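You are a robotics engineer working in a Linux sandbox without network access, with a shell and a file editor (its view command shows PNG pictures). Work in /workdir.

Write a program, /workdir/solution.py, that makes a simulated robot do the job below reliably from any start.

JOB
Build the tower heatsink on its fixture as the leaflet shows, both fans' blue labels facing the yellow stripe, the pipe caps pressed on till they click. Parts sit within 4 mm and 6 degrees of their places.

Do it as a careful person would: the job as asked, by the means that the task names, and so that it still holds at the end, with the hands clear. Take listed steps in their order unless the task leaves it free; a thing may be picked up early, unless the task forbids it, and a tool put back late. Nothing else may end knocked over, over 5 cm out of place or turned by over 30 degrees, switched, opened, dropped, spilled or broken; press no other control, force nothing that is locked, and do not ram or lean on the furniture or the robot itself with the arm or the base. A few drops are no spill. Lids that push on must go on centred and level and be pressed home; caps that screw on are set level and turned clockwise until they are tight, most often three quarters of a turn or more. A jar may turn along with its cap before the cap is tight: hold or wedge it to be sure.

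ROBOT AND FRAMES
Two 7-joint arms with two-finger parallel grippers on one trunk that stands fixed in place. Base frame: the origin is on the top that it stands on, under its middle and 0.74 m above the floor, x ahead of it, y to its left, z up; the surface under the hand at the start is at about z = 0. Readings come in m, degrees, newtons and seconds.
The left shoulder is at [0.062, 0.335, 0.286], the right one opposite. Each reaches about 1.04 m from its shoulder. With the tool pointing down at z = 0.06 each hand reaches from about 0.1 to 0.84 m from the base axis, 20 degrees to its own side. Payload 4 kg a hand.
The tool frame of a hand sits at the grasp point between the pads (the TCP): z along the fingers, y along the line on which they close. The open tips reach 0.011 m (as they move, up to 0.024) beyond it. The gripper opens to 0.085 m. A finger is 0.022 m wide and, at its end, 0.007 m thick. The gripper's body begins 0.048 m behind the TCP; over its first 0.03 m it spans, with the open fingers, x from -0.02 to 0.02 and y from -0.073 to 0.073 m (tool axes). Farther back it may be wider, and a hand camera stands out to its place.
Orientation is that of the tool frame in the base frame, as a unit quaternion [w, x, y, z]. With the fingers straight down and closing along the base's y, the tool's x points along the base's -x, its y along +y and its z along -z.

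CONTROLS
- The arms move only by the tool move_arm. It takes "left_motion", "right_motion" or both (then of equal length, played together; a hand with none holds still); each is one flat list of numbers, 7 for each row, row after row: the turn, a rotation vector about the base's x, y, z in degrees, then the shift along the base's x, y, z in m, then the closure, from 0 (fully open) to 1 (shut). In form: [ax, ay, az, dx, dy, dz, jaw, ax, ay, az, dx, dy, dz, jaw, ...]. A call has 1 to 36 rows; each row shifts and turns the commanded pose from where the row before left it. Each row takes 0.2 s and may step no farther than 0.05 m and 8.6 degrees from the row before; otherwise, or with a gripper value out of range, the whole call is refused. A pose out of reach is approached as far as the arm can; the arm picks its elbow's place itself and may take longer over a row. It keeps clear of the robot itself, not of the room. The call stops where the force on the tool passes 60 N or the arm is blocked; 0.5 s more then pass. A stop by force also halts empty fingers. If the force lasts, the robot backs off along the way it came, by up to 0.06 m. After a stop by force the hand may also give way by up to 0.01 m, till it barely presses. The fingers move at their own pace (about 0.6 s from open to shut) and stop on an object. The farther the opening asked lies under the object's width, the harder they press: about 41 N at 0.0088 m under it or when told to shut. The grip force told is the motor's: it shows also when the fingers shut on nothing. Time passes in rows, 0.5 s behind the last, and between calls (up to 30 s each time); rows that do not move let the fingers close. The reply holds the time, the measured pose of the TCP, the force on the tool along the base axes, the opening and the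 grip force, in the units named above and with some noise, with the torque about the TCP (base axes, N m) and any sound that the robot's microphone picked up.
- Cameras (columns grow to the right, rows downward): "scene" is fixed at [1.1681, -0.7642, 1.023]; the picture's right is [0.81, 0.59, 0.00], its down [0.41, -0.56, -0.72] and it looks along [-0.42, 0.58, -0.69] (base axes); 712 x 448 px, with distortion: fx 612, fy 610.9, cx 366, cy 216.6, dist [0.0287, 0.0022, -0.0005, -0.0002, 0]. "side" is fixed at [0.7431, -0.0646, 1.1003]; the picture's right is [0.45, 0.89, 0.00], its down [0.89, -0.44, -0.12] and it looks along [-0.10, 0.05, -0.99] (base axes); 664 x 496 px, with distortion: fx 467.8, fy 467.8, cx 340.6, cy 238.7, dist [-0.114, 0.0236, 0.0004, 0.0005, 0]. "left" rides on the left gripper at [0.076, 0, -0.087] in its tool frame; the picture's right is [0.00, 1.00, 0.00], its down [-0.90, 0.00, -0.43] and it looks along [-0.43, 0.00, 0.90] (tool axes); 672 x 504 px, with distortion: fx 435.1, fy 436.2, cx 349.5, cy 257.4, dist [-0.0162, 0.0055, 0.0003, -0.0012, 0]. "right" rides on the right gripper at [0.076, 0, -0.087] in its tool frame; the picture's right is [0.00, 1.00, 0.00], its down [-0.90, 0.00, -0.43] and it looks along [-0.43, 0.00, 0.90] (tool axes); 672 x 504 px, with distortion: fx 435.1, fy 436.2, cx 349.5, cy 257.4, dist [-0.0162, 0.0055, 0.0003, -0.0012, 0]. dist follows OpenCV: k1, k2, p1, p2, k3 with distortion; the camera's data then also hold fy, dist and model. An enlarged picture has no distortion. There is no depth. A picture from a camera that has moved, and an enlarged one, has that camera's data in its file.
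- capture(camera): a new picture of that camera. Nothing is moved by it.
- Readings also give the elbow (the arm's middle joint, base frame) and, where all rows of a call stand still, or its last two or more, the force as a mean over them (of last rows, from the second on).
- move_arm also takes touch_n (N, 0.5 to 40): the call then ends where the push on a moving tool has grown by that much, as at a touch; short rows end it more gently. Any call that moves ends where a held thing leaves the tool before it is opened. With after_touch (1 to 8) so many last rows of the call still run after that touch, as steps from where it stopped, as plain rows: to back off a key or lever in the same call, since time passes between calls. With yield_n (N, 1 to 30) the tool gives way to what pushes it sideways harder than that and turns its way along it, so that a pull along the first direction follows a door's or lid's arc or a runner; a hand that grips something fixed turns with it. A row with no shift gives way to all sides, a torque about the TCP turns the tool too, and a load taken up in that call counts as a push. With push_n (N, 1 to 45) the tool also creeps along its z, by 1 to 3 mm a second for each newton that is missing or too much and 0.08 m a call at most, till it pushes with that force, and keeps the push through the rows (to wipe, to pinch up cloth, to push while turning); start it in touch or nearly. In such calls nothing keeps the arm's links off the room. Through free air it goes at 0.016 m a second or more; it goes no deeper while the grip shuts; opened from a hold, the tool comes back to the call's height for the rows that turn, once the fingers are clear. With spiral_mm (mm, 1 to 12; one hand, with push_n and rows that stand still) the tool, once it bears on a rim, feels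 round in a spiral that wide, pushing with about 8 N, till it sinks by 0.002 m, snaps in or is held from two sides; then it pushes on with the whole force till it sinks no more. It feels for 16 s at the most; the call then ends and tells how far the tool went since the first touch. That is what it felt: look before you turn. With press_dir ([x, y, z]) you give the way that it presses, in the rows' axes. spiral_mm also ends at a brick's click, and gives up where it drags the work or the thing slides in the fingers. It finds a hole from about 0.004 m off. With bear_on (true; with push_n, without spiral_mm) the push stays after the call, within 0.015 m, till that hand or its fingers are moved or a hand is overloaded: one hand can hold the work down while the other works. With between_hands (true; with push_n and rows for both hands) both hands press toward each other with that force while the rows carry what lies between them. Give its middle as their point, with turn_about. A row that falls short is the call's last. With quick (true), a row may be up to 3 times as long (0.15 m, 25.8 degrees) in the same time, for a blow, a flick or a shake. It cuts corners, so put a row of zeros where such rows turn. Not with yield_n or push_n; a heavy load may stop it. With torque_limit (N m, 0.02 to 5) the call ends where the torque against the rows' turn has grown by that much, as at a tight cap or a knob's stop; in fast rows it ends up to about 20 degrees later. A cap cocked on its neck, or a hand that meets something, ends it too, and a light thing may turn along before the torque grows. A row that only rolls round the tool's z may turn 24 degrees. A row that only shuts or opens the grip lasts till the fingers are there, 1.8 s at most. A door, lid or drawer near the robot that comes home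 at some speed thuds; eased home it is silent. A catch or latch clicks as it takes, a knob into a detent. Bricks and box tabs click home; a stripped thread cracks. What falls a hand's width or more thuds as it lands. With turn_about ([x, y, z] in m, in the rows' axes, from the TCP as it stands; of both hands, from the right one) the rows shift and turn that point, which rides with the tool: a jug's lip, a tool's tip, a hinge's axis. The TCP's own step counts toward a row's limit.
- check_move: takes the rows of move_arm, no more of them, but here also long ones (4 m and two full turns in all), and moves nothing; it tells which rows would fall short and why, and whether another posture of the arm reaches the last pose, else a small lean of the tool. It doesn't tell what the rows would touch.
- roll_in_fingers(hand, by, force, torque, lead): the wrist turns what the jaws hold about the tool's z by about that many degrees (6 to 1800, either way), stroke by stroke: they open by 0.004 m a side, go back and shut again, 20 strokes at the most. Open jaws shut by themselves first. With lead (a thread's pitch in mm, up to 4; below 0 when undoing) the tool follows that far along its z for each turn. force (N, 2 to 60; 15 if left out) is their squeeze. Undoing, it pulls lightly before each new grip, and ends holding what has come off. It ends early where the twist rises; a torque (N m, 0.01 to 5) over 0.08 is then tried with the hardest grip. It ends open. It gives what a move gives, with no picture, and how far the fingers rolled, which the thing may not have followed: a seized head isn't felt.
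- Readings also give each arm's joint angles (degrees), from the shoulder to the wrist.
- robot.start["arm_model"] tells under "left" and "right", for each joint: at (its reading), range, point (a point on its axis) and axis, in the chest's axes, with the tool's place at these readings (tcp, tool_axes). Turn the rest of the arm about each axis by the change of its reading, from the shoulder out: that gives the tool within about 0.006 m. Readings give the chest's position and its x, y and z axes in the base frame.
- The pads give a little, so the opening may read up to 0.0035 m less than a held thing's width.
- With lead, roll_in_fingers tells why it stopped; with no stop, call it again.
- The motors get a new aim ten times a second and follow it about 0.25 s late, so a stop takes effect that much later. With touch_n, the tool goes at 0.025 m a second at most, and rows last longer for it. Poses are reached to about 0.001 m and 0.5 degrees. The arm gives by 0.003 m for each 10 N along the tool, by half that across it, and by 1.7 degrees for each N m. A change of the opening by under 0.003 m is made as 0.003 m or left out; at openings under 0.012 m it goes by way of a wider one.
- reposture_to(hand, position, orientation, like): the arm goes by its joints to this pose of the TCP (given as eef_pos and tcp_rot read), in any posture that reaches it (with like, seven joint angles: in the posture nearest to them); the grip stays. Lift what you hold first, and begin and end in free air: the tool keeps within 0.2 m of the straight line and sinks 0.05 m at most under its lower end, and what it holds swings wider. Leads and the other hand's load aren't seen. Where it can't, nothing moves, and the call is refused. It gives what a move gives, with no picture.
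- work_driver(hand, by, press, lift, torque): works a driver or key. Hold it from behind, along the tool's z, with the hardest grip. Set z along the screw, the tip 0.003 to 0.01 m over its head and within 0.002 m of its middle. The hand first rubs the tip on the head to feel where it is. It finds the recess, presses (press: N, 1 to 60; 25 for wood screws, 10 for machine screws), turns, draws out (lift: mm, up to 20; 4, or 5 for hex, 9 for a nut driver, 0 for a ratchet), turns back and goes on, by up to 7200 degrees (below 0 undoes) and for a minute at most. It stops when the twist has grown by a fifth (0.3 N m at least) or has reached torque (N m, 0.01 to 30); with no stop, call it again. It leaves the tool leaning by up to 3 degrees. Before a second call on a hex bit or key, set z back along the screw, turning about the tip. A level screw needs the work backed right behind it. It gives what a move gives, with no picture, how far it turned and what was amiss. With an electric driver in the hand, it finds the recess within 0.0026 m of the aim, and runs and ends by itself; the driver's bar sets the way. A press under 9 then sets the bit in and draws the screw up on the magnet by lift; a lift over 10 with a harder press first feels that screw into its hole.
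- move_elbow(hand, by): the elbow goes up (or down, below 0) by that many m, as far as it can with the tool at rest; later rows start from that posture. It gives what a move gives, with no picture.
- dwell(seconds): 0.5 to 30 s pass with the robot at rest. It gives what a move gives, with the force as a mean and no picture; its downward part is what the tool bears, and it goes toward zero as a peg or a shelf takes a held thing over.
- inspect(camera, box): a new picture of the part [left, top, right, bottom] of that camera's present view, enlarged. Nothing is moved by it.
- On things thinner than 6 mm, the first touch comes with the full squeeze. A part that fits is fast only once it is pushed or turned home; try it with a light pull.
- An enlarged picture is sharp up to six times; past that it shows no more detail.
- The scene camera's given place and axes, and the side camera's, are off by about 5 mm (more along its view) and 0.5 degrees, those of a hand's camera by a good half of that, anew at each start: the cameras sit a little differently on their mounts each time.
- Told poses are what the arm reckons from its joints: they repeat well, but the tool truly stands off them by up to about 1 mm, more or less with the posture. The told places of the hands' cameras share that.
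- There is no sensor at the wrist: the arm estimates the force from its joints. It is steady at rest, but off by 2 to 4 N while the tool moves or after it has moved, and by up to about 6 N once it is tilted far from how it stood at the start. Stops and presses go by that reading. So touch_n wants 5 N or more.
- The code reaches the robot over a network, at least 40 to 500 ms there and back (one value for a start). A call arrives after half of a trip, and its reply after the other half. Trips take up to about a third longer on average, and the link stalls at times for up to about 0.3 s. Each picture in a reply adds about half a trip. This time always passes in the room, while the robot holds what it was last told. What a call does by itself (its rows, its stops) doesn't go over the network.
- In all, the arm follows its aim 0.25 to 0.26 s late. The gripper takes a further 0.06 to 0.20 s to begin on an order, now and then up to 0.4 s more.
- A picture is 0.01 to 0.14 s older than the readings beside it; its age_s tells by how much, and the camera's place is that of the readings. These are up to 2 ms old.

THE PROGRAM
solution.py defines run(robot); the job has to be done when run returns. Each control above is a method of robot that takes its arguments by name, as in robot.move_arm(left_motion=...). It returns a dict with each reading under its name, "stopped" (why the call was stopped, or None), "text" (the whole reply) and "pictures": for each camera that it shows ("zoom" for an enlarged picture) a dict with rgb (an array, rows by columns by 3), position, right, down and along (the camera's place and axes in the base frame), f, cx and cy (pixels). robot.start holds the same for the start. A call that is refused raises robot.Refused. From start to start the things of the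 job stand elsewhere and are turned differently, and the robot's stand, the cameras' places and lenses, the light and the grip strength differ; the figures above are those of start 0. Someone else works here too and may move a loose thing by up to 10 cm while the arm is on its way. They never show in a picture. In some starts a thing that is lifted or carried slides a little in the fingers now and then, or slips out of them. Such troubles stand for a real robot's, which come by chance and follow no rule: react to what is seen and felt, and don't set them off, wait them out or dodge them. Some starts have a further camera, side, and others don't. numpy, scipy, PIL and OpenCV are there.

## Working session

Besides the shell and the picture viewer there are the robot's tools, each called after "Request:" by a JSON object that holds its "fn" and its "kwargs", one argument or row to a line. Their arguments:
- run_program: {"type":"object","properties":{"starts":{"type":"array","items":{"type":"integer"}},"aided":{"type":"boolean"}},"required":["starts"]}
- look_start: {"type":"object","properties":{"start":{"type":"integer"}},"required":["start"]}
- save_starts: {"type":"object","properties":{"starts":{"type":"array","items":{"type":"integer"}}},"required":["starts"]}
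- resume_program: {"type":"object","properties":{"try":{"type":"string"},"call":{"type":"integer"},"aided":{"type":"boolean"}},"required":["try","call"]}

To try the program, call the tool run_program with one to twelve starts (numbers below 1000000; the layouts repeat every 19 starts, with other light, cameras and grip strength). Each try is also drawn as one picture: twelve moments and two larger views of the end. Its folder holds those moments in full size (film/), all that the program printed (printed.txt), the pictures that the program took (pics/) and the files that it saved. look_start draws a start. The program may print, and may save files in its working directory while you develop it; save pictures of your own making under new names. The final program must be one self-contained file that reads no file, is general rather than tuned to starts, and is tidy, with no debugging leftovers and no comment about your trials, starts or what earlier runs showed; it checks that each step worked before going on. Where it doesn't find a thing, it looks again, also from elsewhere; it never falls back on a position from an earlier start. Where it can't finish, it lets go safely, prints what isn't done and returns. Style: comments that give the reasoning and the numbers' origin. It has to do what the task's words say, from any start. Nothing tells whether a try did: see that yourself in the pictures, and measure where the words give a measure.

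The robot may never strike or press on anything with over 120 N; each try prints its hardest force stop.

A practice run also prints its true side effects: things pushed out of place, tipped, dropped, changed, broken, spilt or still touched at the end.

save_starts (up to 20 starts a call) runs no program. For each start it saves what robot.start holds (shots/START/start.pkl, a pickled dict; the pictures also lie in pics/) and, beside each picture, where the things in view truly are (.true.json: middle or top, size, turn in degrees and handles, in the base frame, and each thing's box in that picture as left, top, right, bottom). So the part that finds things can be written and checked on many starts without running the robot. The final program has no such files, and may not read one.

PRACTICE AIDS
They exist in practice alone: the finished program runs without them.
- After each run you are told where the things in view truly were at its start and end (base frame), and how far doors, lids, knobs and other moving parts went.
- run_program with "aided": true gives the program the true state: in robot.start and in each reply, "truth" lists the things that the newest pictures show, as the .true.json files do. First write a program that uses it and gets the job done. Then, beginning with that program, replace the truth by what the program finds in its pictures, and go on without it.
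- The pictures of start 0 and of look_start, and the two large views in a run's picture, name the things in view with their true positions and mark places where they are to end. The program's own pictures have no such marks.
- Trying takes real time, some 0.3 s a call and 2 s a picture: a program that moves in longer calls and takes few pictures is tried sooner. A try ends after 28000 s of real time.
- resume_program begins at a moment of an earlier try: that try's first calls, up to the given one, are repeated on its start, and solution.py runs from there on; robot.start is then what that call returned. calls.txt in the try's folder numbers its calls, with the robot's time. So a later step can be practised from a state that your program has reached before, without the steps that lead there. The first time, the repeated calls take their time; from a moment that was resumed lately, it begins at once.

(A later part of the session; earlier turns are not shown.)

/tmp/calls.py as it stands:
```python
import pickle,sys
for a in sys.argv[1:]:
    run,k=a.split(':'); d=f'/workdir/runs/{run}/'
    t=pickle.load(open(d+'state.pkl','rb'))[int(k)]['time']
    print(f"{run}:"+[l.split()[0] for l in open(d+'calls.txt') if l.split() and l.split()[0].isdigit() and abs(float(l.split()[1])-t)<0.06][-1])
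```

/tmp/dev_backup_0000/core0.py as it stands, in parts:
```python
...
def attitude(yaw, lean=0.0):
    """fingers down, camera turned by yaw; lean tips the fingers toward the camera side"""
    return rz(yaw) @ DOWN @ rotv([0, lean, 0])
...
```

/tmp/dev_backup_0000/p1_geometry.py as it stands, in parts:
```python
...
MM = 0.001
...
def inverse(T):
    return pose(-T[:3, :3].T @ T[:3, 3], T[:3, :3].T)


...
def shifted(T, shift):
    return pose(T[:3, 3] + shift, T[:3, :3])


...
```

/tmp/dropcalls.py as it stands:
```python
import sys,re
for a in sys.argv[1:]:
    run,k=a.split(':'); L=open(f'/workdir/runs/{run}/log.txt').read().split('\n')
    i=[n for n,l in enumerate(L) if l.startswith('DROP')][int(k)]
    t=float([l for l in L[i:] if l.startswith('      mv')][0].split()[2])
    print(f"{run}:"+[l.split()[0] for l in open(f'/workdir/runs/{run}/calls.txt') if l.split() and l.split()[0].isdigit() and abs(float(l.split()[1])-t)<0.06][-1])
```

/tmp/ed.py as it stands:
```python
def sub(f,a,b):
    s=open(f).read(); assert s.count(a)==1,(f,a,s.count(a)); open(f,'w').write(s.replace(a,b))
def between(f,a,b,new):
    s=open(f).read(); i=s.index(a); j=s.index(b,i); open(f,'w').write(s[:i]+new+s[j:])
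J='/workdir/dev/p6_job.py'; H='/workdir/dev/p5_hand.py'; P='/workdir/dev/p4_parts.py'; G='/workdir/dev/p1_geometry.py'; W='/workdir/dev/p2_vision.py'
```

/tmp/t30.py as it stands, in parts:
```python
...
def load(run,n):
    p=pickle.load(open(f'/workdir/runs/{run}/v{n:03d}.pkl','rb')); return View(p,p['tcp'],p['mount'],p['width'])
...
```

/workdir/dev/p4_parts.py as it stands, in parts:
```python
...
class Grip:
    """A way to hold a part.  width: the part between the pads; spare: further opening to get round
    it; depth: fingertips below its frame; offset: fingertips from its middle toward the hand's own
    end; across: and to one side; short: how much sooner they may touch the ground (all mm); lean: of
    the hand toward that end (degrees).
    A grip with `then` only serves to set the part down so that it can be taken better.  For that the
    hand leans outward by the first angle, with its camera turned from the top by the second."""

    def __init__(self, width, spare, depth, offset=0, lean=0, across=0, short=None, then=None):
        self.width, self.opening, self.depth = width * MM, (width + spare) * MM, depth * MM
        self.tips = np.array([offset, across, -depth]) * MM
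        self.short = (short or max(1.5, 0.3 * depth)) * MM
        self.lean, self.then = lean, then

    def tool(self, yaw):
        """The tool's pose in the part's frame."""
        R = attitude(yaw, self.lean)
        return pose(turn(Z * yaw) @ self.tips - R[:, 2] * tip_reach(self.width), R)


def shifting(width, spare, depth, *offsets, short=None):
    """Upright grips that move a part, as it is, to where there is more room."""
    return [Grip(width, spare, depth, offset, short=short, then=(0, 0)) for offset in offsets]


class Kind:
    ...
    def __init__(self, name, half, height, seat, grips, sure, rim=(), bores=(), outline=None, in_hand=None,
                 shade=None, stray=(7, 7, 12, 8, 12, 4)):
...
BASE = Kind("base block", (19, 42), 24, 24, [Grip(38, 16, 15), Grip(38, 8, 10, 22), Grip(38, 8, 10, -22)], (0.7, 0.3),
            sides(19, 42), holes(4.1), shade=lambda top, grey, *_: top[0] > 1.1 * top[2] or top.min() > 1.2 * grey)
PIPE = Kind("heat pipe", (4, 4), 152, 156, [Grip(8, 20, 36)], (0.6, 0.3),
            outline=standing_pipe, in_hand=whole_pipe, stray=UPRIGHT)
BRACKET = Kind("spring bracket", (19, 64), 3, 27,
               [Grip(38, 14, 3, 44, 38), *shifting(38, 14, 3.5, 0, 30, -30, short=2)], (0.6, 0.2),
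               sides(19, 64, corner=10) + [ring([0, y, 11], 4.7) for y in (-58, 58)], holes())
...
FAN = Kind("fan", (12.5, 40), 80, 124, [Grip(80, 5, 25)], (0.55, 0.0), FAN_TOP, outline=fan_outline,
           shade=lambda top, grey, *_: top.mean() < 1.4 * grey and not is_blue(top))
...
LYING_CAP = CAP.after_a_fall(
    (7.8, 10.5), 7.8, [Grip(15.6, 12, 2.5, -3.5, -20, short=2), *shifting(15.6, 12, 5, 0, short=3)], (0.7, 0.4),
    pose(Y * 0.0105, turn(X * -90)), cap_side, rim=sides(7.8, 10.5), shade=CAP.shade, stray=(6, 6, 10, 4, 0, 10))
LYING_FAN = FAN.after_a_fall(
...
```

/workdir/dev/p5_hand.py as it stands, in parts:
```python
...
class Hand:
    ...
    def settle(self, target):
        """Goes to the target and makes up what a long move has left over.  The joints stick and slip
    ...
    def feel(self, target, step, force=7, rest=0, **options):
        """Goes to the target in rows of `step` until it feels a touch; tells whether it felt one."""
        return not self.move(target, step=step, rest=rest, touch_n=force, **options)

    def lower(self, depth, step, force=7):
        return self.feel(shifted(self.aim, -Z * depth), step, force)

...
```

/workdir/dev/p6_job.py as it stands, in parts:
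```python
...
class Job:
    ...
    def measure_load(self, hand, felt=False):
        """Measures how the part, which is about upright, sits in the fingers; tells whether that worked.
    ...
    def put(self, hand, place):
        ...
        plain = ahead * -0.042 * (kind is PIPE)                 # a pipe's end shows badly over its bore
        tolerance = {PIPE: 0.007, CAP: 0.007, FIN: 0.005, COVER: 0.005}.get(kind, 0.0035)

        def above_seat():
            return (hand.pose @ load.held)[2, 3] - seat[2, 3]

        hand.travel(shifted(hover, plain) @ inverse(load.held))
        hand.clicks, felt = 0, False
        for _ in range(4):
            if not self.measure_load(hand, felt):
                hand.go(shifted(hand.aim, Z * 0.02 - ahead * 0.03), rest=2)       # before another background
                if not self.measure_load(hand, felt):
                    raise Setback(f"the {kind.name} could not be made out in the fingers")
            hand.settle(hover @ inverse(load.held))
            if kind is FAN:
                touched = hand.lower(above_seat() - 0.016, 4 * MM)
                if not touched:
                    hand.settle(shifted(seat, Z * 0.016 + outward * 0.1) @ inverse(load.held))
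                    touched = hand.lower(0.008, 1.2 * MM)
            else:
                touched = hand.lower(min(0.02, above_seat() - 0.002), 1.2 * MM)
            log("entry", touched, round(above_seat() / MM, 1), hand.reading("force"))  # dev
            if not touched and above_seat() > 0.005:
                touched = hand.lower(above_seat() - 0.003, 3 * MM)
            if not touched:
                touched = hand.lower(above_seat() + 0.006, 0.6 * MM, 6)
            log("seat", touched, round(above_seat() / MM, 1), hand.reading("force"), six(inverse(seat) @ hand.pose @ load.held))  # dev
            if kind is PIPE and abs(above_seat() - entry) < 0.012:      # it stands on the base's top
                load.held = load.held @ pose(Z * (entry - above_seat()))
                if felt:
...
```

View /tmp/a.png

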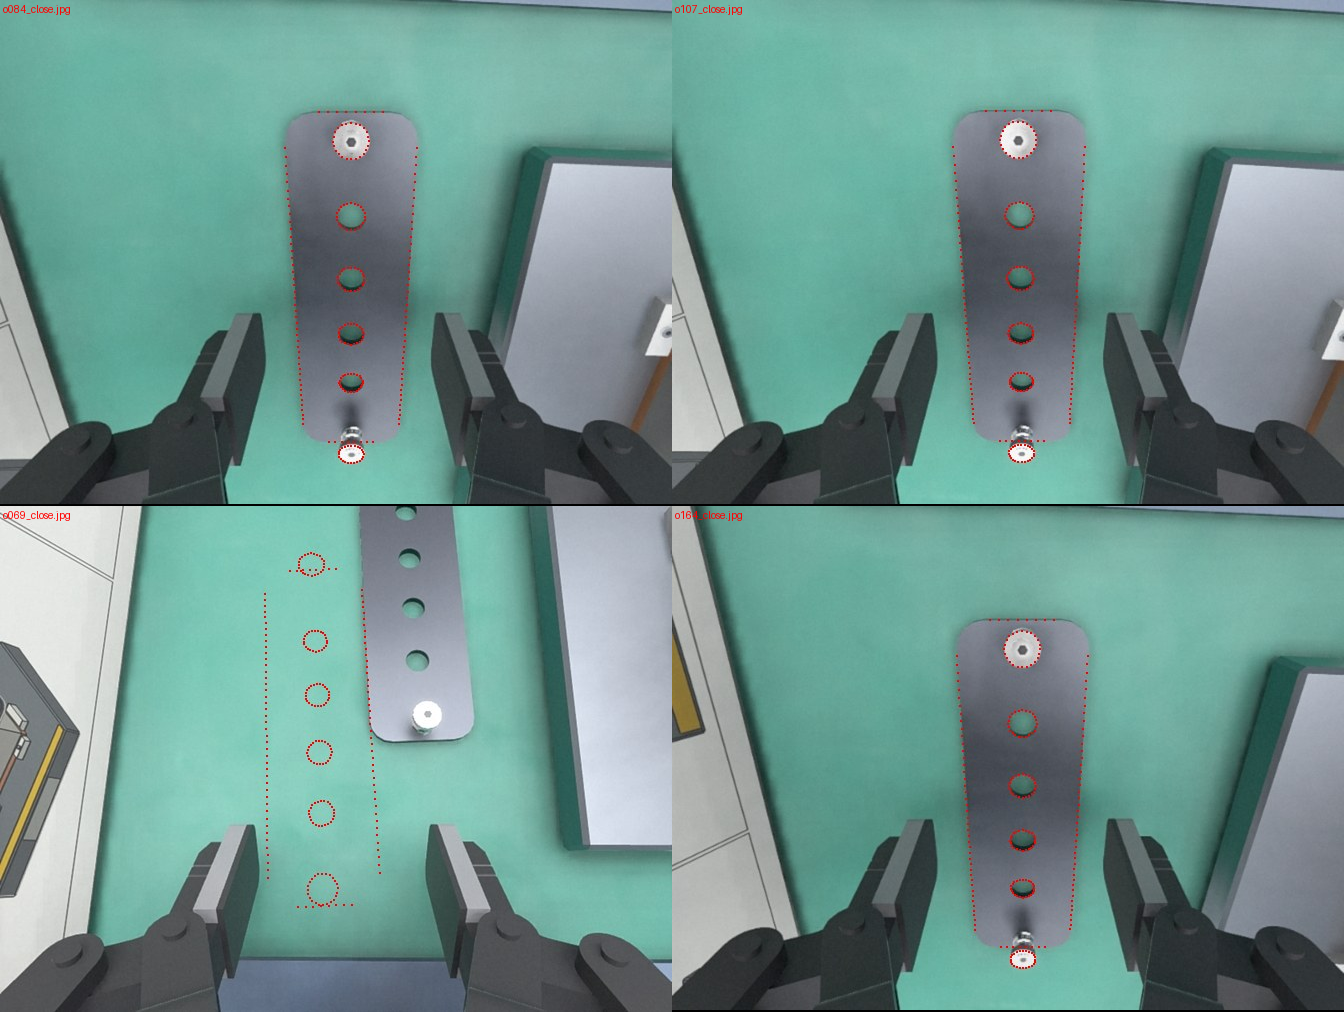

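```bash
cd /workdir && cat > /tmp/e4.py <<'EOF'
exec(open('/tmp/ed.py').read())
sub(P,"*shifting(38, 14, 3.5, 0, 30, -30, short=2)]","*shifting(38, 12, 5.5, 0, 30, -30, short=3)]")
# crosswise grip
sub(P,'''    the hand toward that end (degrees).
''','''    the hand toward that end (degrees); endwise: the pads take the part by its two ends.
''')
sub(P,'''    def __init__(self, width, spare, depth, offset=0, lean=0, across=0, short=None, then=None):''','''    def __init__(self, width, spare, depth, offset=0, lean=0, across=0, short=None, then=None, endwise=False):''')
sub(P,'''        self.lean, self.then = lean, then
''','''        self.lean, self.then, self.endwise = lean, then, endwise
''')
sub(P,'''        R = attitude(yaw, self.lean)
''','''        R = attitude(yaw + 90 * self.endwise, self.lean)
''')
sub(P,'''def shifting(width, spare, depth, *offsets, short=None):''','''def shifting(width, spare, depth, *offsets, **more):''')
sub(P,'''    return [Grip(width, spare, depth, offset, short=short, then=(0, 0)) for offset in offsets]''','''    return [Grip(width, spare, depth, offset, then=(0, 0), **more) for offset in offsets]''')
sub(P,'''    (7.8, 10.5), 7.8, [Grip(15.6, 12, 2.5, -3.5, -20, short=2), *shifting(15.6, 12, 5, 0, short=3)], (0.7, 0.4),
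''','''    (7.8, 10.5), 7.8, [Grip(15.6, 12, 2.5, -3.5, -20, short=2), *shifting(15.6, 12, 5, 0, short=3),
                       *shifting(21, 10, 5, 0, 7, -7, short=3, endwise=True)], (0.7, 0.4),
''')
sub(P,'''        R = attitude(yaw + 90 * self.endwise, self.lean)
''','''        yaw += 90 * self.endwise
        R = attitude(yaw, self.lean)
''')
sub(J,'''        for _ in range(4):
            if not self.measure_load(hand, felt):''','''        for sway in (0, 0, 2.5, -2.5):          # the pipes lean in their bores, and a knock can tilt them further
            if not self.measure_load(hand, felt):''')
sub(J,'''            hand.settle(hover @ inverse(load.held))
''','''            aside = ahead * sway * MM * (kind not in (BASE, PIPE, FAN))
            hand.settle(shifted(hover, aside) @ inverse(load.held))
''')
sub(J,'''                touched = hand.lower(min(0.02, above_seat() - 0.002), 1.2 * MM)
''','''                touched = hand.feel(shifted(hand.aim, -Z * min(0.02, above_seat() - 0.002) - aside), 1.2 * MM)
''')
EOF
python3 /tmp/e4.py; python3 /tmp/dropcalls.py 065_start105:0; python3 /tmp/calls.py 065_start108:18;  awk '$2>=655 && $2<=712' runs/065_start105/calls.txt | tr '\n' ';'; grep -B12 "#83" runs/065_start105/log.txt | cut -c1-100
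```

```text
065_start105:158
065_start108:712
279 656.2 s move_arm;280 657.4 s move_arm;281 657.5 s inspect;282 662.5 s move_arm;283 663.7 s move_arm;284 663.8 s inspect;285 673.7 s move_arm;286 676.7 s move_arm;287 684.5 s move_arm;288 685.9 s move_arm;289 686.0 s inspect;290 687.4 s move_arm;291 689.9 s move_arm;292 691.5 s move_arm;293 695.5 s move_arm;294 703.2 s move_arm;295 704.4 s move_arm;296 704.6 s capture;297 706.0 s move_arm;298 708.0 s move_arm;299 710.0 s move_arm;      mv r 643.9 [ 472.1 -289.5  338.6] d [0. 0. 0.] F [-0.7  0.9  0.9] w 85.3 q [ 58  -6  46 110  1
      mv r 649.9 [385.1  65.3 224.7] d [-0.3  0.5 -0.3] F [-1.5 -0.6  1.6] w 85.3 q [ 61  30  19  83
      mv r 651.0 [385.4  65.5 220.5] d [ 0.   0.7 -0.3] F [-1.5 -0.1  1.2] w 85.3 q [ 61  30  19  83
      mv r 656.2 [436.9  13.7 224.6] d [ 0.4  0.  -0.4] F [-1.4 -0.5  0.4] w 85.3 q [ 70  34  43  84
      mv r 657.4 [436.8  13.7 220.7] d [ 0.3  0.  -0.1] F [-0.3  1.6  2.3] w 85.3 q [ 70  34  43  84
      mv r 662.5 [385.2 -37.  224.8] d [-0.2  0.4 -0.2] F [-0.6 -0.2  0.9] w 85.3 q [  86   36   70 
      mv r 663.7 [385.  -36.6 220.1] d [-0.4  0.8 -0.7] F [ 1.6 -0.4  0.7] w 85.3 q [  86   36   69 
askew spring bracket False [385.4  13.7  16.6  -0.   -0.    2.2] 3 [380.8  22.8   3.1  -0.1   0.4   
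      mv r 673.7 [382.5 -36.5 225. ] d [-0.8 -1.   0. ] F [-0.6 -1.8  2.2] w 51.8 q [ 42  17  27 116
      mv r 676.7 [383.3 -36.3 224.6] d [-0.  -0.8 -0.4] F [-1.5 -1.2  0.3] w 51.8 q [ 34  18  22 118
      mv r 684.5 [383.3 -36.2  44.6] d [-0.  -0.7  7.7] F [-0.2 -0.6  1.6] w 51.8 q [ 27  43  14 126
      mv r 685.9 [383.4 -36.4  34.5] d [ 0.1 -0.9 -2.4] F [-0.2 -0.1  2.4] w 51.8 q [ 27  45  14 126
close spring bracket [380.5  22.3   3.7  -0.    0.4   2.3] q 0.95/0.75 #83
```

```bash
cd /workdir && wc -l dev/*.py && cat /tmp/e4.py && cat /tmp/after.py && cat /tmp/mkcase.py && cat /tmp/x.py
```

```text
    12 dev/cases.py
    65 dev/core0.py
    29 dev/debug.py
    35 dev/drops.py
    35 dev/flip.py
    99 dev/gather1.py
    18 dev/gather2.py
    43 dev/inject.py
   123 dev/p1_geometry.py
   339 dev/p2_vision.py
    63 dev/p3_fixture.py
   315 dev/p4_parts.py
   196 dev/p5_hand.py
   510 dev/p6_job.py
  1882 total
exec(open('/tmp/ed.py').read())
sub(P,"*shifting(38, 14, 3.5, 0, 30, -30, short=2)]","*shifting(38, 12, 5.5, 0, 30, -30, short=3)]")
# crosswise grip
sub(P,'''    the hand toward that end (degrees).
''','''    the hand toward that end (degrees); endwise: the pads take the part by its two ends.
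''')
sub(P,'''    def __init__(self, width, spare, depth, offset=0, lean=0, across=0, short=None, then=None):''','''    def __init__(self, width, spare, depth, offset=0, lean=0, across=0, short=None, then=None, endwise=False):''')
sub(P,'''        self.lean, self.then = lean, then
''','''        self.lean, self.then, self.endwise = lean, then, endwise
''')
sub(P,'''        R = attitude(yaw, self.lean)
''','''        R = attitude(yaw + 90 * self.endwise, self.lean)
''')
sub(P,'''def shifting(width, spare, depth, *offsets, short=None):''','''def shifting(width, spare, depth, *offsets, **more):''')
sub(P,'''    return [Grip(width, spare, depth, offset, short=short, then=(0, 0)) for offset in offsets]''','''    return [Grip(width, spare, depth, offset, then=(0, 0), **more) for offset in offsets]''')
sub(P,'''    (7.8, 10.5), 7.8, [Grip(15.6, 12, 2.5, -3.5, -20, short=2), *shifting(15.6, 12, 5, 0, short=3)], (0.7, 0.4),
''','''    (7.8, 10.5), 7.8, [Grip(15.6, 12, 2.5, -3.5, -20, short=2), *shifting(15.6, 12, 5, 0, short=3),
                       *shifting(21, 10, 5, 0, 7, -7, short=3, endwise=True)], (0.7, 0.4),
''')
sub(P,'''        R = attitude(yaw + 90 * self.endwise, self.lean)
''','''        yaw += 90 * self.endwise
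        R = attitude(yaw, self.lean)
''')
sub(J,'''        for _ in range(4):
            if not self.measure_load(hand, felt):''','''        for sway in (0, 0, 2.5, -2.5):          # the pipes lean in their bores, and a knock can tilt them further
            if not self.measure_load(hand, felt):''')
sub(J,'''            hand.settle(hover @ inverse(load.held))
''','''            aside = ahead * sway * MM * (kind not in (BASE, PIPE, FAN))
            hand.settle(shifted(hover, aside) @ inverse(load.held))
''')
sub(J,'''                touched = hand.lower(min(0.02, above_seat() - 0.002), 1.2 * MM)
''','''                touched = hand.feel(shifted(hand.aim, -Z * min(0.02, above_seat() - 0.002) - aside), 1.2 * MM)
''')

def run(robot):
    job = restored(robot)
    first = [job.active]
    put, pick = Job.put, Job.pick
    def pick2(self, kind, lost):
        if first:
            first.pop(); raise Setback("after the drop")
        return pick(self, kind, lost)
    Job.pick = pick2
    try:
        for kind, *place in STEPS[job.done:job.done + 1]:
            log("----", kind.name, place, job.active.reply["time"], job)
            job.build(kind, np.array(place) * MM)
            job.done += 1
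    except Trouble as t:
        log("FAILED", t); print("FAILED", t)
    job.clear_away(job.active); job.active.park()
import pickle,sys
C=[]
for a in sys.argv[1:]:
    run,call=a.split(':'); d=f'/workdir/runs/{run}/'
    t=[float(l.split()[1]) for l in open(d+'calls.txt') if l.split() and l.split()[0]==call][0]
    S=pickle.load(open(d+'state.pkl','rb')); k=max(i for i,s in enumerate(S) if s['time']<=t+0.01)
    C.append(dict(S[k],time=t,done=k)); print(a,t,'step',k)
open('/workdir/dev/cases.py','w').write('\nCASES = '+repr(C)+'''
def restored(robot):
    job = Job(robot)
    c = min(CASES, key=lambda c: abs(c["time"] - robot.start["time"]))
    for h in (job.left, job.right):
        h.mount = np.array(c["mounts"][h.name]); job.tower[h] = np.array(c["tower"][h.name])
    if any(n not in robot.start.get("pictures", {}) for n in ("left", "right")):
        robot.start["pictures"] = {n: robot.capture(camera=n)["pictures"][n] for n in ("left", "right")}
    job.done = c["done"]
    job.active = min((job.left, job.right), key=lambda h: -np.linalg.norm(h.pose[:3, 3] - [0.45, 0.34 * h.side, 0.35]))
    return job
''')

def run(robot):
    job = restored(robot)
    kind0 = STEPS[job.done][0]
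    full = list(kind0.grips)
    lay = Job.lay_ready
    def lay2(self, hand):
        kind0.grips = full
        lay(self, hand)
    Job.lay_ready = lay2
    try:
        for grip in full[-2:]:
            kind0.grips = [grip]
            kind, *place = STEPS[job.done]
            log("----", kind.name, place, job.active.reply["time"], job)
            job.build(kind, np.array(place) * MM)
            job.done += 1
    except Trouble as t:
        log("FAILED", t); print("FAILED", t)
    job.clear_away(job.active); job.active.park()
```

```bash
cd /workdir && cat dev/p6_job.py
```

```text
# ------------------------------------------------------------------ the job

# The leaflet's order, with each part's place (mm) beside and above the seat of its sort.  Pipes and
# caps go in from the far end, so that the right hand always has room on its own side.
STEPS = ([(BASE, 0, 0, 0)] + [(PIPE, 0, y, 0) for y in HOLES] + [(BRACKET, 0, 0, 0), (CRADLE, 0, 0, 0)]
         + [(FIN, 0, 0, 14 * n) for n in range(5)] + [(FAN, -35, 0, 0), (FAN, 35, 0, 0), (COVER, 0, 0, 0)]
         + [(CAP, 0, y, 0) for y in HOLES])

FROM_ABOVE = attitude(180, 25)      # the camera looks straight down

# Boxes (low corner, high corner; the tower's frame) that the hand has to keep out of.
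BENCH = ([-1, -1, -1], [1, 1, 0])
LEAFLET = [([-1, -0.3, 0], [-0.22 - 0.75 * z, 0.3, z]) for z in np.arange(0.02, 0.25, 0.02)]       # it leans back


class Job:
    def __init__(self, robot):
        self.left, self.right = Hand(robot, "left"), Hand(robot, "right")
        self.active = None
        self.tower = {}                         # the tower's foot on the fixture, as each arm reckons it
        self.known = defaultdict(list)          # for each kind, where loose ones were last seen
        self.done = 0                           # how many of the steps are built

    def use(self, hand):
        if self.active not in (None, hand):
            self.active.park()
        self.active = hand

    # -------------------------------------------------------------- getting ready

    def prepare(self):
        for hand in (self.left, self.right):
            hand.set_opening(OPEN)
            hand.park()
        self.use(self.left)
        fixture = self.find_fixture(self.left)
        for hand in (self.left, self.right):
            self.use(hand)
            fixture = self.tower[hand] = self.calibrate(hand, fixture)

    def find_fixture(self, hand):
        for x, y in ((0.52, 0), (0.52, 0.2), (0.52, -0.15), (0.65, 0), (0.45, 0.08)):
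            fixture = find_fixture(hand.look_from(np.array([x, y, 0]), FROM_ABOVE, 0.45))
            if fixture is not None:
                return fixture
        raise Trouble("the fixture was not found")

    def calibrate(self, hand, fixture):
        """The camera is up to 5 mm off its told place, more than any hole forgives.  Turning the
        hand over the fixture shows that error, and shifting it shows the camera's roll.
        Good pictures agree to about 0.1 mm; if they do not, all are taken again from a little aside."""
        results = []
        for aside in (0, 0.02, -0.02):
            sightings = []
            for spin, lean, shift in ((180, 0, 0), (90, 0, 0), (0, 0, 0.06), (0, 0, -0.06), (0, 36, 0), (0, 0, 0)):
                rotation = attitude(hand.inward + spin * hand.side, lean)
                view = hand.look_from(fixture[:3, 3], rotation, 0.3, 0.055, X * (shift + aside))
                pixels = find_sockets(view, fixture)
                if pixels is not None:
                    sightings.append((view, pixels))
            if len(sightings) >= 5:
                results.append(calibrate(sightings, fixture))
                log("cal", hand.name, len(sightings), six(results[-1][0]), six(results[-1][1]), round(results[-1][2], 3))  # dev
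                if results[-1][2] < 0.3:
                    break
        if results:
            hand.mount, fixture, misfit = min(results, key=lambda result: result[2])
            if misfit < 1:
                return fixture
        raise Trouble(f"the {hand.name} camera could not be calibrated on the fixture")

    # -------------------------------------------------------------- keeping clear

    def room(self, points, *more):
        """How far each point is from what has been built, and from further boxes."""
        boxes = [([0, 0, -1], [0, 0, -1]), *more]
        for kind, *place in STEPS[:self.done]:
            top = np.array(place) * MM + Z * kind.seat
            boxes.append((top - [*kind.half, kind.height], top + [*kind.half, 0]))
        low, high = np.moveaxis(np.array(boxes), 1, 0)[:, :, None]
        points = apply(inverse(self.tower[self.active]), points)
        return np.linalg.norm(points - np.clip(points, low, high), axis=-1).min(0)

    def in_sight(self, eye, kind, part):
        """Whether over a third of a part's length is seen clear of the tower.  The tower's own parts
        are not to be taken, but a pipe that has fallen across the base is."""
        points = apply(part, np.outer(np.linspace(-1, 1, 7), Y) * kind.half[1])
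        return sum(self.room(np.linspace(point, eye, 100)).min() > 0.006 for point in points) >= 3

    def overlap(self, tool, opening):
        """By how many mm in all the hand would cut into the tower, the bench and the leaflet."""
        balls = hand_balls(opening)
        return np.ceil(np.maximum(balls[:, 3] - self.room(apply(tool, balls[:, :3]), BENCH, *LEAFLET), 0).sum() / MM)

    # -------------------------------------------------------------- finding

    def candidates(self, kind, home, other, lost):
        """Places to try: those seen before, then what searches from ever other places turn up, beginning
        where a part was `lost`.  Gives the kind (standing or fallen), the pose, and whether it was seen clearly."""
        while self.known[kind]:
            yield kind, self.known[kind].pop(0), True
        searches = [(home, 0, 0.29), (home, 0.06, 0.14), (home, 0, 0), (home, -0.12, 0.18), (home, -0.04, 0.42),
                    (other, 0.06, 0.2), (other, -0.08, 0.3)]
        searches = [(hand, self.tower[hand][:3, 3] + [ahead, aside * hand.side, 0]) for hand, ahead, aside in searches]
        studied = defaultdict(list)
        for hand, point in [(self.active, lost)] * (lost is not None) + searches:
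            self.use(hand)
            view = hand.look_from(point * [1, 1, 0], FROM_ABOVE, 0.45)
            near = point if point is lost else None
            standing = self.sightings(kind, view, RAILS if kind is BRACKET else MAT, near)
            self.known[kind] = [T for support, T in standing if support > 0.62]
            while self.known[kind]:
                yield kind, self.known[kind].pop(0), True
            doubtful = [(kind, T) for support, T in standing if support <= 0.62][:5]
            for state in kind.fallen + [kind] * (kind is BRACKET):
                doubtful += [(state, T) for _, T in self.sightings(state, view, MAT, near)[:5]]
            for state in kind.fallen + [kind]:
                doubtful += [(state, T) for _, T in self.sightings(state, view, FIXTURE_TOP, near)[:2]]
            doubtful = [(state, T) for state, T in doubtful
                        if all(np.linalg.norm(T[:3, 3] - before[:3, 3]) > 0.005 for before in studied[state])]
            self.use(hand)
            hand.reach(view.tool)
            for state, T in self.sift(hand, doubtful)[:4]:
                studied[state].append(T)
                yield state, T, False

    def sightings(self, kind, view, ground, near):
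        """What a picture shows of this kind at that height, the clearest first.  If a part was lost
        `near` a point, only what lies round there counts, for it may be in the way of the next one."""
        def away(part, point):
            return 0 if point is None else np.linalg.norm(part[:2, 3] - point[:2])

        def allowed(part):
            on_fixture = away(part, self.tower[self.active][:3, 3]) < 0.11
            return ((on_fixture or ground < FIXTURE_TOP) and away(part, near) < 0.18
                    and self.in_sight(view.eye, kind, part))

        return sorted(find(kind, view, ground, allowed), key=lambda sighting: away(sighting[1], near) - sighting[0])

    def sift(self, hand, sightings):
        """Those sightings that an enlarged picture from the same place bears out, best first."""
        kept = []
        for kind, seen in sightings:
            view = hand.look(seen[:3, 3], kind.half[1] + 0.035)
            fit = fit_askew(kind, [view], seen)
            log("sift", kind.name, kind.half / MM, six(seen), six(fit.pose), quality(fit), view, kind, fit)  # dev
            if fit.support > 0.75 * kind.sure[0]:
                kept.append((fit.support - kind.sure[0] + 0.3 * fit.weakest, kind, seen))
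        return [sighting[1:] for sighting in sorted(kept, key=lambda sighting: -sighting[0])]

    def spot(self, kind, hand, part):
        """Looks closely where a part is thought to be, at that height.  Gives the fit and the picture."""
        view = hand.look(part[:3, 3] - Z * min(kind.height, 0.06) / 2, kind.half[1] + 0.028)
        fit = fit_near(kind, view, part, 8)
        if kind.half[0] > 0.015 and fit.support < 0.85:         # a corner may rest on a neighbour
            tilted = Fit([view], kind.outline, fit.pose, [3, 3, 3, 5, 5, 3], reaches=(3.0, 2.0, 1.0, 0.5))
            fit = tilted if tilted.support > fit.support + 0.1 else fit
        log("close", kind.name, six(fit.pose), quality(fit), view, kind, fit)  # dev
        return fit, view

    def study(self, kind, hand, seen):
        """Measures a part from up to three sides, whatever its height and slant.  Gives its pose,
        or None if there is none, and the pictures."""
        views = []
        for spin in (0, 90, 180, 135, 45, -45):
            rotation = attitude(hand.inward + spin * hand.side, 3)
            tool = facing(seen[:3, 3], rotation, 0.32)
            if len(views) < 3 and self.in_sight((tool @ CAMERA)[:3, 3], kind, seen) and not self.overlap(tool, OPEN):
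                views.append(hand.look_from(seen[:3, 3], rotation, 0.32, kind.half[1] + 0.035))
        if len(views) < 2:
            return None, views
        fit = fit_askew(kind, views, seen)
        log("askew", kind.name, kind is not kind.standing, six(seen), len(views), six(fit.pose), quality(fit), views[0], kind, fit)  # dev
        sunk = self.tower[hand][2, 3] - FIXTURE_TOP + kind.height - fit.pose[2, 3]       # into the bench
        shade = np.mean([kind.looks_right(view, fit.pose) for view in views])       # metal glares from some sides
        if kind.matches(fit) and sunk < 0.005 and shade >= 0.5 and self.in_sight(views[0].eye, kind, fit.pose):
            return shifted(fit.pose, Z * max(0.0, sunk)), views
        return None, views

    def label_side(self, hand, fan):
        """A fan's pose with x pointing out of its label; None if no label shows."""
        for named in sorted((fan, fan @ HALF_TURN), key=lambda T: abs(yaw_of(T))):
            middle = apply(named, [0.0125, 0, -0.04])
            if shows_label(hand.look_from(middle, named[:3, :3] @ attitude(180, -15), 0.28, 0.06), named):
                return named
        return None

    # -------------------------------------------------------------- taking

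    def holds(self, kind, hand, part):
        """Ways to take a part for which there is room, best first: its pose (named as the way
        needs it), a grip, and the tool's pose in the part's frame."""
        if kind.round:
            names = [flat_pose(part[:3, 3], spin * hand.side) for spin in (0, 90, 45, -45)]
            ways = [(named, grip, hand.inward) for grip in kind.grips for named in names]
        elif kind is FAN:           # its label fixes its name, but the camera may be on either side
            ways = [(part, kind.grips[0], yaw) for yaw in ((0, 180) if abs(yaw_of(part)) > 110 else (180, 0))]
        elif kind is LYING_FAN:     # the camera's side will be up; shifting it turns that side inward
            ways = [(part, grip, yaw) for grip in kind.grips for yaw in ((270,) if grip.lean else (270, 0, 180, 90))]
        elif kind in (LYING_PIPE, LYING_CAP):       # only the right arm can bring it upright to the tower
            either = sorted((270, 90), key=lambda yaw: abs(wrap(yaw_of(part) + yaw - hand.inward)))
            proper = [270] if hand is self.right else []
            ways = [(part, grip, yaw) for grip in kind.grips for yaw in (either if grip.then else proper)]
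        else:                       # both ends are alike, and the one toward the hand's own side is easier to reach
            names = sorted((part, part @ HALF_TURN), key=lambda named: abs(yaw_of(named)))
            ways = [(named, grip, hand.inward) for named in names for grip in kind.grips]
        ways = [(named, grip, grip.tool(yaw)) for named, grip, yaw in ways]
        return [(named, grip, tool) for named, grip, tool in ways if not self.overlap(named @ tool, grip.opening)]

    def take_as_seen(self, kind, hand, seen):
        """The short way, for a part that stands level on its mat; tells whether the hand now holds it."""
        ways = self.holds(kind, hand, seen)
        if not ways or np.linalg.norm(seen[:2, 3] - self.tower[hand][:2, 3]) < 0.15:
            return False
        part, grip, tool = ways[0]
        aside = X * 0.035 * kind.round      # else pipes hide each other, and a wrong height does not show
        if not hand.reach(shifted(part @ tool, Z * (grip.depth + 0.09) + aside)):
            return False
        fit, view = self.spot(kind, hand, part)
        part = fit.pose
        if not (kind.matches(fit) and kind.looks_right(view, part)):
            return False
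        if kind is FAN and not (apply(inverse(part), view.eye)[0] > 0.03 and shows_label(view, part)):
            part = self.label_side(hand, part)
        return part is not None and self.grasp(kind, hand, part, 1.5 * MM)

    def take_after_study(self, kind, hand, seen):
        """The long way, for a part that has been dropped or moved."""
        hand.withdraw(0.12, rest=0)         # before the fingers open
        part, views = self.study(kind, hand, seen)
        if kind is FAN and part is not None:
            part = self.label_side(hand, part)
        if kind is LYING_FAN and part is not None:
            part = top_side(views, part)
            log("top side", six(part))  # dev
        if part is None or not self.grasp(kind, hand, part, 4 * MM):
            return False
        if kind is LYING_PIPE and way_out(views, part).any():
            log("way out", way_out(views, part) / MM)  # dev
            hand.feel(shifted(hand.aim, way_out(views, part) + Z * 0.002), 3 * MM, 9)
            hand.let_go()
            raise Setback("the heat pipe had to be drawn out from under another part")
        return True

    def grasp(self, kind, hand, seen, agree):
        """Takes a part, unless a last look from just above finds it more than `agree` off or
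        something is in the fingers' way at every grip."""
        for part, grip, tool in self.holds(kind, hand, seen):
            back = part[:3, 2] * (grip.depth + 0.015)
            if not hand.reach(shifted(part @ tool, back), grip.opening):
                log("not reached", six(hand.pose), six(part @ tool))  # dev
                continue
            fit, _ = self.spot(kind, hand, part)
            again, there = fit.pose, kind.matches(fit, 0.8)         # the fingers hide some of it
            if not there or np.linalg.norm(again[:3, 3] - part[:3, 3]) > agree:
                return False
            hand.settle(shifted(again @ tool, back))
            if hand.feel(again @ tool, 3 * MM, 9) and hand.offset(again @ tool)[0] > grip.short:
                log("touched at pick", six(hand.pose), six(again @ tool))  # dev
                hand.go(shifted(hand.pose, back), step=5 * MM)
                continue
            self.close_on(kind, hand, again, grip, tool)
            return True
        return False

    def close_on(self, kind, hand, part, grip, tool):
        held = inverse(hand.pose) @ part
        held[1, 3] = inverse(tool)[1, 3]        # the pads centre it
        hand.set_opening(0)
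        if abs(hand.width - grip.width) > 4 * MM:
            hand.set_opening(grip.opening)
            raise Setback(f"the fingers did not close on the {kind.name}")
        if not grip.then:
            kind, held, part = kind.standing, held @ kind.upright, part @ kind.upright
        hand.load = Load(kind, grip, held, part)

    def lay_ready(self, hand):
        """Sets the held part down where there is room for its proper grip: on the bench between the
        fixture and the leaflet, but the thin bracket jutting out over the fixture's corner."""
        load, kind, (lean, spin) = hand.load, hand.load.kind, hand.load.grip.then
        rest = pose(rotation=turn(X * -lean * hand.side) @ attitude(hand.inward + spin * hand.side)) @ load.held
        corners = np.array([[x, y, z] for x in (-1, 1) for y in (-1, 1) for z in (-1, 0)]) * [*kind.half, kind.height]
        corners = apply(rest, corners)
        if lean:
            load.hang = np.linalg.norm(corners, axis=1).max()
        rest = shifted(rest, -np.array([*corners.mean(0)[:2], corners[:, 2].min()]))
        spots = [[-0.146, aside * hand.side, -FIXTURE_TOP] for aside in (0, 0.04, 0.08)]
        if kind is BRACKET:
            spots = [[-0.055, 0.062 * hand.side, 0]]
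        places = [self.tower[hand] @ shifted(rest, spot) for spot in spots]
        self.set_down(hand, min(places, key=lambda place: self.overlap(place @ inverse(load.held), load.grip.opening)))

    def pick(self, kind, lost):
        """Takes a loose part with the hand on whose side it is; gives that hand."""
        home, other = (self.left, self.right) if kind in (FIN, FAN) else (self.right, self.left)
        for state, seen, sure in self.candidates(kind, home, other, lost):
            across = (seen[1, 3] - self.tower[home][1, 3]) * other.side
            far = np.linalg.norm(seen[:2, 3] - home.shoulder) > 0.62 and seen[1, 3] * other.side > 0
            hand = other if across > 0.1 or far else home
            self.use(hand)
            if (sure and self.take_as_seen(state, hand, seen)) or self.take_after_study(state, hand, seen):
                hand.go(shifted(hand.aim, Z * 0.03), step=6 * MM, rest=0)       # out of the rack, clear of neighbours
                if hand.load.grip.then:
                    self.lay_ready(hand)
                    raise Setback(f"the {kind.name} had to be set down for a better grip")
                return hand
        raise Trouble(f"no loose {kind.name} was found that could be taken")

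    def measure_load(self, hand, felt=False):
        """Measures how the part, which is about upright, sits in the fingers; tells whether that worked.
        It can slide along the pads and turn between them.  With a round part one picture cannot tell a
        slide down from one sideways: it is taken to be down, unless its height has been `felt`."""
        load, kind = hand.load, hand.load.kind
        expected = hand.pose @ load.held
        view = hand.look(expected[:3, 3] - Z * min(kind.height, 0.04) / 2, 1 if kind is PIPE else kind.half[1] + 0.018)
        pads = pose(apply(view.tool, Z * 0.012), attitude(to_angles(view.tool[:3, :3], 0)[2]))
        if kind.round:
            slack = [3, 1, 0, 0.7, 2, 0] if felt else [0.3, 1, 3, 0.7, 2, 0]
            spans = dict(ry=(6, 0.2) if kind is PIPE else (15, 3), **{"x" if felt else "z": (10, 0.4)})
            reaches, blur = (1.5, 0.8, 0.5), 0.4 * MM
        else:
            slack, spans = [2, 1, 2, 2 if kind is CRADLE else 0.5, 2, 0.7], dict(x=(9, 1), z=(12, 1), ry=(12, 1))
            reaches, blur = (2.0, 1.0, 0.5), 0.7 * MM
        fit = Fit([view], kind.held_outline, view.tool @ load.held, slack, pads, reaches)
        if fit.support < 0.9 or fit.weakest < 0.7:
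            guess = ranked([view], kind.held_outline, variations(fit.pose, pads, **spans), blur)[0]
            wide = Fit([view], kind.held_outline, guess, slack, pads, reaches[1:])
            fit = wide if wide.support > fit.support + 0.03 else fit
        log("held", kind.name, six(inverse(pads) @ fit.pose @ inverse(view.tool @ load.held) @ pads), quality(fit), view, kind, fit)  # dev
        if kind.matches(fit):
            load.held = inverse(view.tool) @ fit.pose
        return kind.matches(fit)

    # -------------------------------------------------------------- putting in

    def seat(self, kind, hand, place):
        return self.tower[hand] @ pose(place + Z * kind.seat)

    def put(self, hand, place):
        """Lowers the held part to its seat by touch and lets go."""
        load, kind = hand.load, hand.load.kind
        seat, ahead = self.seat(kind, hand, place), self.tower[hand][:3, 0]
        # How high above its seat a part first meets something: the locators, the base's top, the
        # top of the fins, and for all else the pipes' tips.
        entry = {BASE: 0.008, PIPE: 0.020, FAN: 0.080}.get(kind, PIPE.seat - place[2] - kind.seat + kind.height)
        outward = ahead * np.sign(place[0]) * 2.5 * MM          # keeps a fan clear of the fins
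        hover = shifted(seat, Z * (entry + 0.008) + outward)
        plain = ahead * -0.042 * (kind is PIPE)                 # a pipe's end shows badly over its bore
        tolerance = {PIPE: 0.007, CAP: 0.007, FIN: 0.005, COVER: 0.005}.get(kind, 0.0035)

        def above_seat():
            return (hand.pose @ load.held)[2, 3] - seat[2, 3]

        hand.travel(shifted(hover, plain) @ inverse(load.held))
        hand.clicks, felt = 0, False
        for sway in (0, 0, 2.5, -2.5):          # the pipes lean in their bores, and a knock can tilt them further
            if not self.measure_load(hand, felt):
                hand.go(shifted(hand.aim, Z * 0.02 - ahead * 0.03), rest=2)       # before another background
                if not self.measure_load(hand, felt):
                    raise Setback(f"the {kind.name} could not be made out in the fingers")
            aside = ahead * sway * MM * (kind not in (BASE, PIPE, FAN))
            hand.settle(shifted(hover, aside) @ inverse(load.held))
            if kind is FAN:
                touched = hand.lower(above_seat() - 0.016, 4 * MM)
                if not touched:
                    hand.settle(shifted(seat, Z * 0.016 + outward * 0.1) @ inverse(load.held))
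                    touched = hand.lower(0.008, 1.2 * MM)
            else:
                touched = hand.feel(shifted(hand.aim, -Z * min(0.02, above_seat() - 0.002) - aside), 1.2 * MM)
            log("entry", touched, round(above_seat() / MM, 1), hand.reading("force"))  # dev
            if not touched and above_seat() > 0.005:
                touched = hand.lower(above_seat() - 0.003, 3 * MM)
            if not touched:
                touched = hand.lower(above_seat() + 0.006, 0.6 * MM, 6)
            log("seat", touched, round(above_seat() / MM, 1), hand.reading("force"), six(inverse(seat) @ hand.pose @ load.held))  # dev
            if kind is PIPE and abs(above_seat() - entry) < 0.012:      # it stands on the base's top
                load.held = load.held @ pose(Z * (entry - above_seat()))
                if felt:
                    hand.move(push_n=8, spiral_mm=4, press_dir=[0, 0, -1], rest=3)
                    log("spiral", round(above_seat() / MM, 1))  # dev
                felt = True
            if kind is FIN and 0.002 < above_seat() < 0.005:            # on the walls of the fans' pockets, 3 mm high
                centred = hand.pose[:3, 3]
                hand.move(push_n=8, spiral_mm=2, press_dir=[0, 0, -1], rest=3)
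                hand.nudge((centred - hand.pose[:3, 3]) * [0.7, 0.7, 0], rest=2)      # it drags the stack by its play
                log("spiral", round(above_seat() / MM, 1))  # dev
            if above_seat() < tolerance:
                return hand.let_go()
            hand.rise(max(0.02, entry + 0.008 - above_seat()), step=4 * MM)
            hand.go(shifted(hand.aim, plain), rest=2)
        raise Setback(f"the {kind.name} would not go down to its seat")

    def press(self, hand, seat):
        """Presses a cap with the shut fingertips, harder step by step, until it clicks.  It takes up
        to 45 N, and the arm gives 0.3 mm for each newton."""
        above = pose(seat[:3, 3] + Z * (tip_reach(0) + 0.01), attitude(hand.inward))
        hand.rise(0.03)
        for _ in range(3):
            hand.go(shifted(above, Z * 0.015), opening=0, rest=4)
            hand.settle(above)
            hand.lower(0.016, 1 * MM)
            log("on cap", round((hand.pose[2, 3] - tip_reach(0) - seat[2, 3]) / MM, 1), hand.clicks)  # dev
            start, rest = hand.pose[:3, 3], hand.reading("force")
            for _ in range(12):
                push = hand.reading("force")[2] - rest[2]
                if push > (15 if hand.clicks else 50):
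                    break
                drift = (hand.pose[:3, 3] - start) * [1, 1, 0]
                hand.nudge(-Z * min(0.003, (54 - push) * 0.3 * MM) - drift, step=1.5 * MM, rest=2)
                log("press", round((hand.pose[2, 3] - tip_reach(0) - seat[2, 3]) / MM, 1), hand.reading("force"), drift / MM, hand.clicks)  # dev
            hand.nudge(Z * 0.025, step=3 * MM)
            if hand.clicks:
                return
        raise Trouble("a pipe cap did not click")

    def is_seated(self, kind, hand, place):
        """Looks whether a part sits in its place, from a second side if the first leaves doubt."""
        seat = self.seat(kind, hand, place)
        point, radius = seat[:3, 3], max(kind.half[1], 0.03) + 0.015
        # The base lies in full sight, bores and all, and it has to be flat between its locators.
        outline, play = (kind.outline, 0.002) if kind is BASE else (kind.rim_outline, 0.004)
        # The rim of the part beneath can explain three of four sides, so more is asked where the rim shows well.
        least = {PIPE: 0.68, CAP: 0.68, BRACKET: 0.55, FAN: 0.55}.get(kind, 0.8)
        hand.withdraw(0.245, 0.05)
        hand.move(shifted(hand.aim, X * 0.03 * (kind in (PIPE, BRACKET))), opening=OPEN, rest=3)
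        for side in (None, 180, hand.inward):
            view = hand.look(point, radius) if side is None else hand.look_from(point, attitude(side, 10), 0.28, radius)
            if kind.round:
                fit = fit_near(kind, view, seat, 4, outline)
            else:
                guess = ranked([view], outline, variations(seat, seat, x=(3, 0.75), y=(3, 0.75)))[0]
                fit = Fit([view], outline, guess, [2, 2, 1.5, 1, 1, 2])
            off = inverse(seat) @ fit.pose
            log("seated", kind.name, six(off), quality(fit), view, kind, fit)  # dev
            if (fit.support > least and np.linalg.norm(off[:3, 3]) < play
                    and np.linalg.norm(turn_vector(off[:3, :3])) < 6 and kind.looks_right(view, fit.pose)):
                if kind is BASE:        # its locators leave it some play, and all else goes by the base
                    shift = inverse(seat) @ Fit([view], outline, seat, [2, 2, 0, 0, 0, 2]).pose
                    self.tower = {h: T @ shift for h, T in self.tower.items()}
                return True
        return False

    # -------------------------------------------------------------- letting go and going on

    def set_down(self, hand, place):
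        """Stands the held part on the bench, by touch."""
        hand.travel(shifted(place, Z * 0.035) @ inverse(hand.load.held), wary=True)
        hand.lower(0.05, 2 * MM, 6)
        hand.let_go()
        hand.nudge(-0.04 * hand.pose[:3, 2], step=5 * MM)

    def clear_away(self, hand):
        """After a trouble: a held part goes back where it came from, and the empty hand goes up."""
        if hand.load:
            try:
                hand.rise(max(0.0, CROSSING + hand.load.hang - hand.pose[2, 3]), step=8 * MM)
                self.set_down(hand, hand.load.origin)
            except Setback as setback:
                print("While putting a part back,", setback)
                if hand.load:
                    hand.lower(0.3, 4 * MM)
                    hand.let_go()
        hand.withdraw(0.25, 0.02, step=0.015)
        hand.set_opening(OPEN)

    def build(self, kind, place):
        """One step of the leaflet, begun again after a setback."""
        lost = None
        for _ in range(8):
            try:
                hand = self.pick(kind, lost)
                self.put(hand, place)
            except Setback as setback:
                print("Setback:", setback)
                log("TROUBLE", setback, six(self.active.pose))  # dev
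                hand = self.active
                lost = (hand.load.origin if hand.load else hand.pose)[:3, 3]
                over_tower = np.linalg.norm(lost[:2] - self.tower[hand][:2, 3]) < 0.12 and not hand.load
                self.clear_away(hand)
                self.known[kind] = []
                if not (over_tower and self.is_seated(kind, hand, place)):      # it may have slid home
                    continue
            if kind is CAP:
                self.press(hand, self.seat(kind, hand, place))
            if not self.is_seated(kind, hand, place):
                raise Trouble(f"the {kind.name} is not seen in its place")
            return
        raise Trouble(f"the {kind.name} could not be put in")


def run(robot):
    job = Job(robot)
    try:
        job.prepare()
        for kind, *place in STEPS:
            log("----", kind.name, place, job.active.reply["time"], job)  # dev
            job.build(kind, np.array(place) * MM)
            job.done += 1
        print("The heatsink is built.")
    except (Trouble, robot.Refused) as trouble:
        log("FAILED", trouble)  # dev
        print(f"Not finished: {trouble}.  Not built in:", ", ".join(step[0].name for step in STEPS[job.done:]))
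    if job.active:
        try:
            job.clear_away(job.active)
            job.active.park()
        except (Trouble, robot.Refused) as trouble:
            print("The hand could not be parked:", trouble)
```

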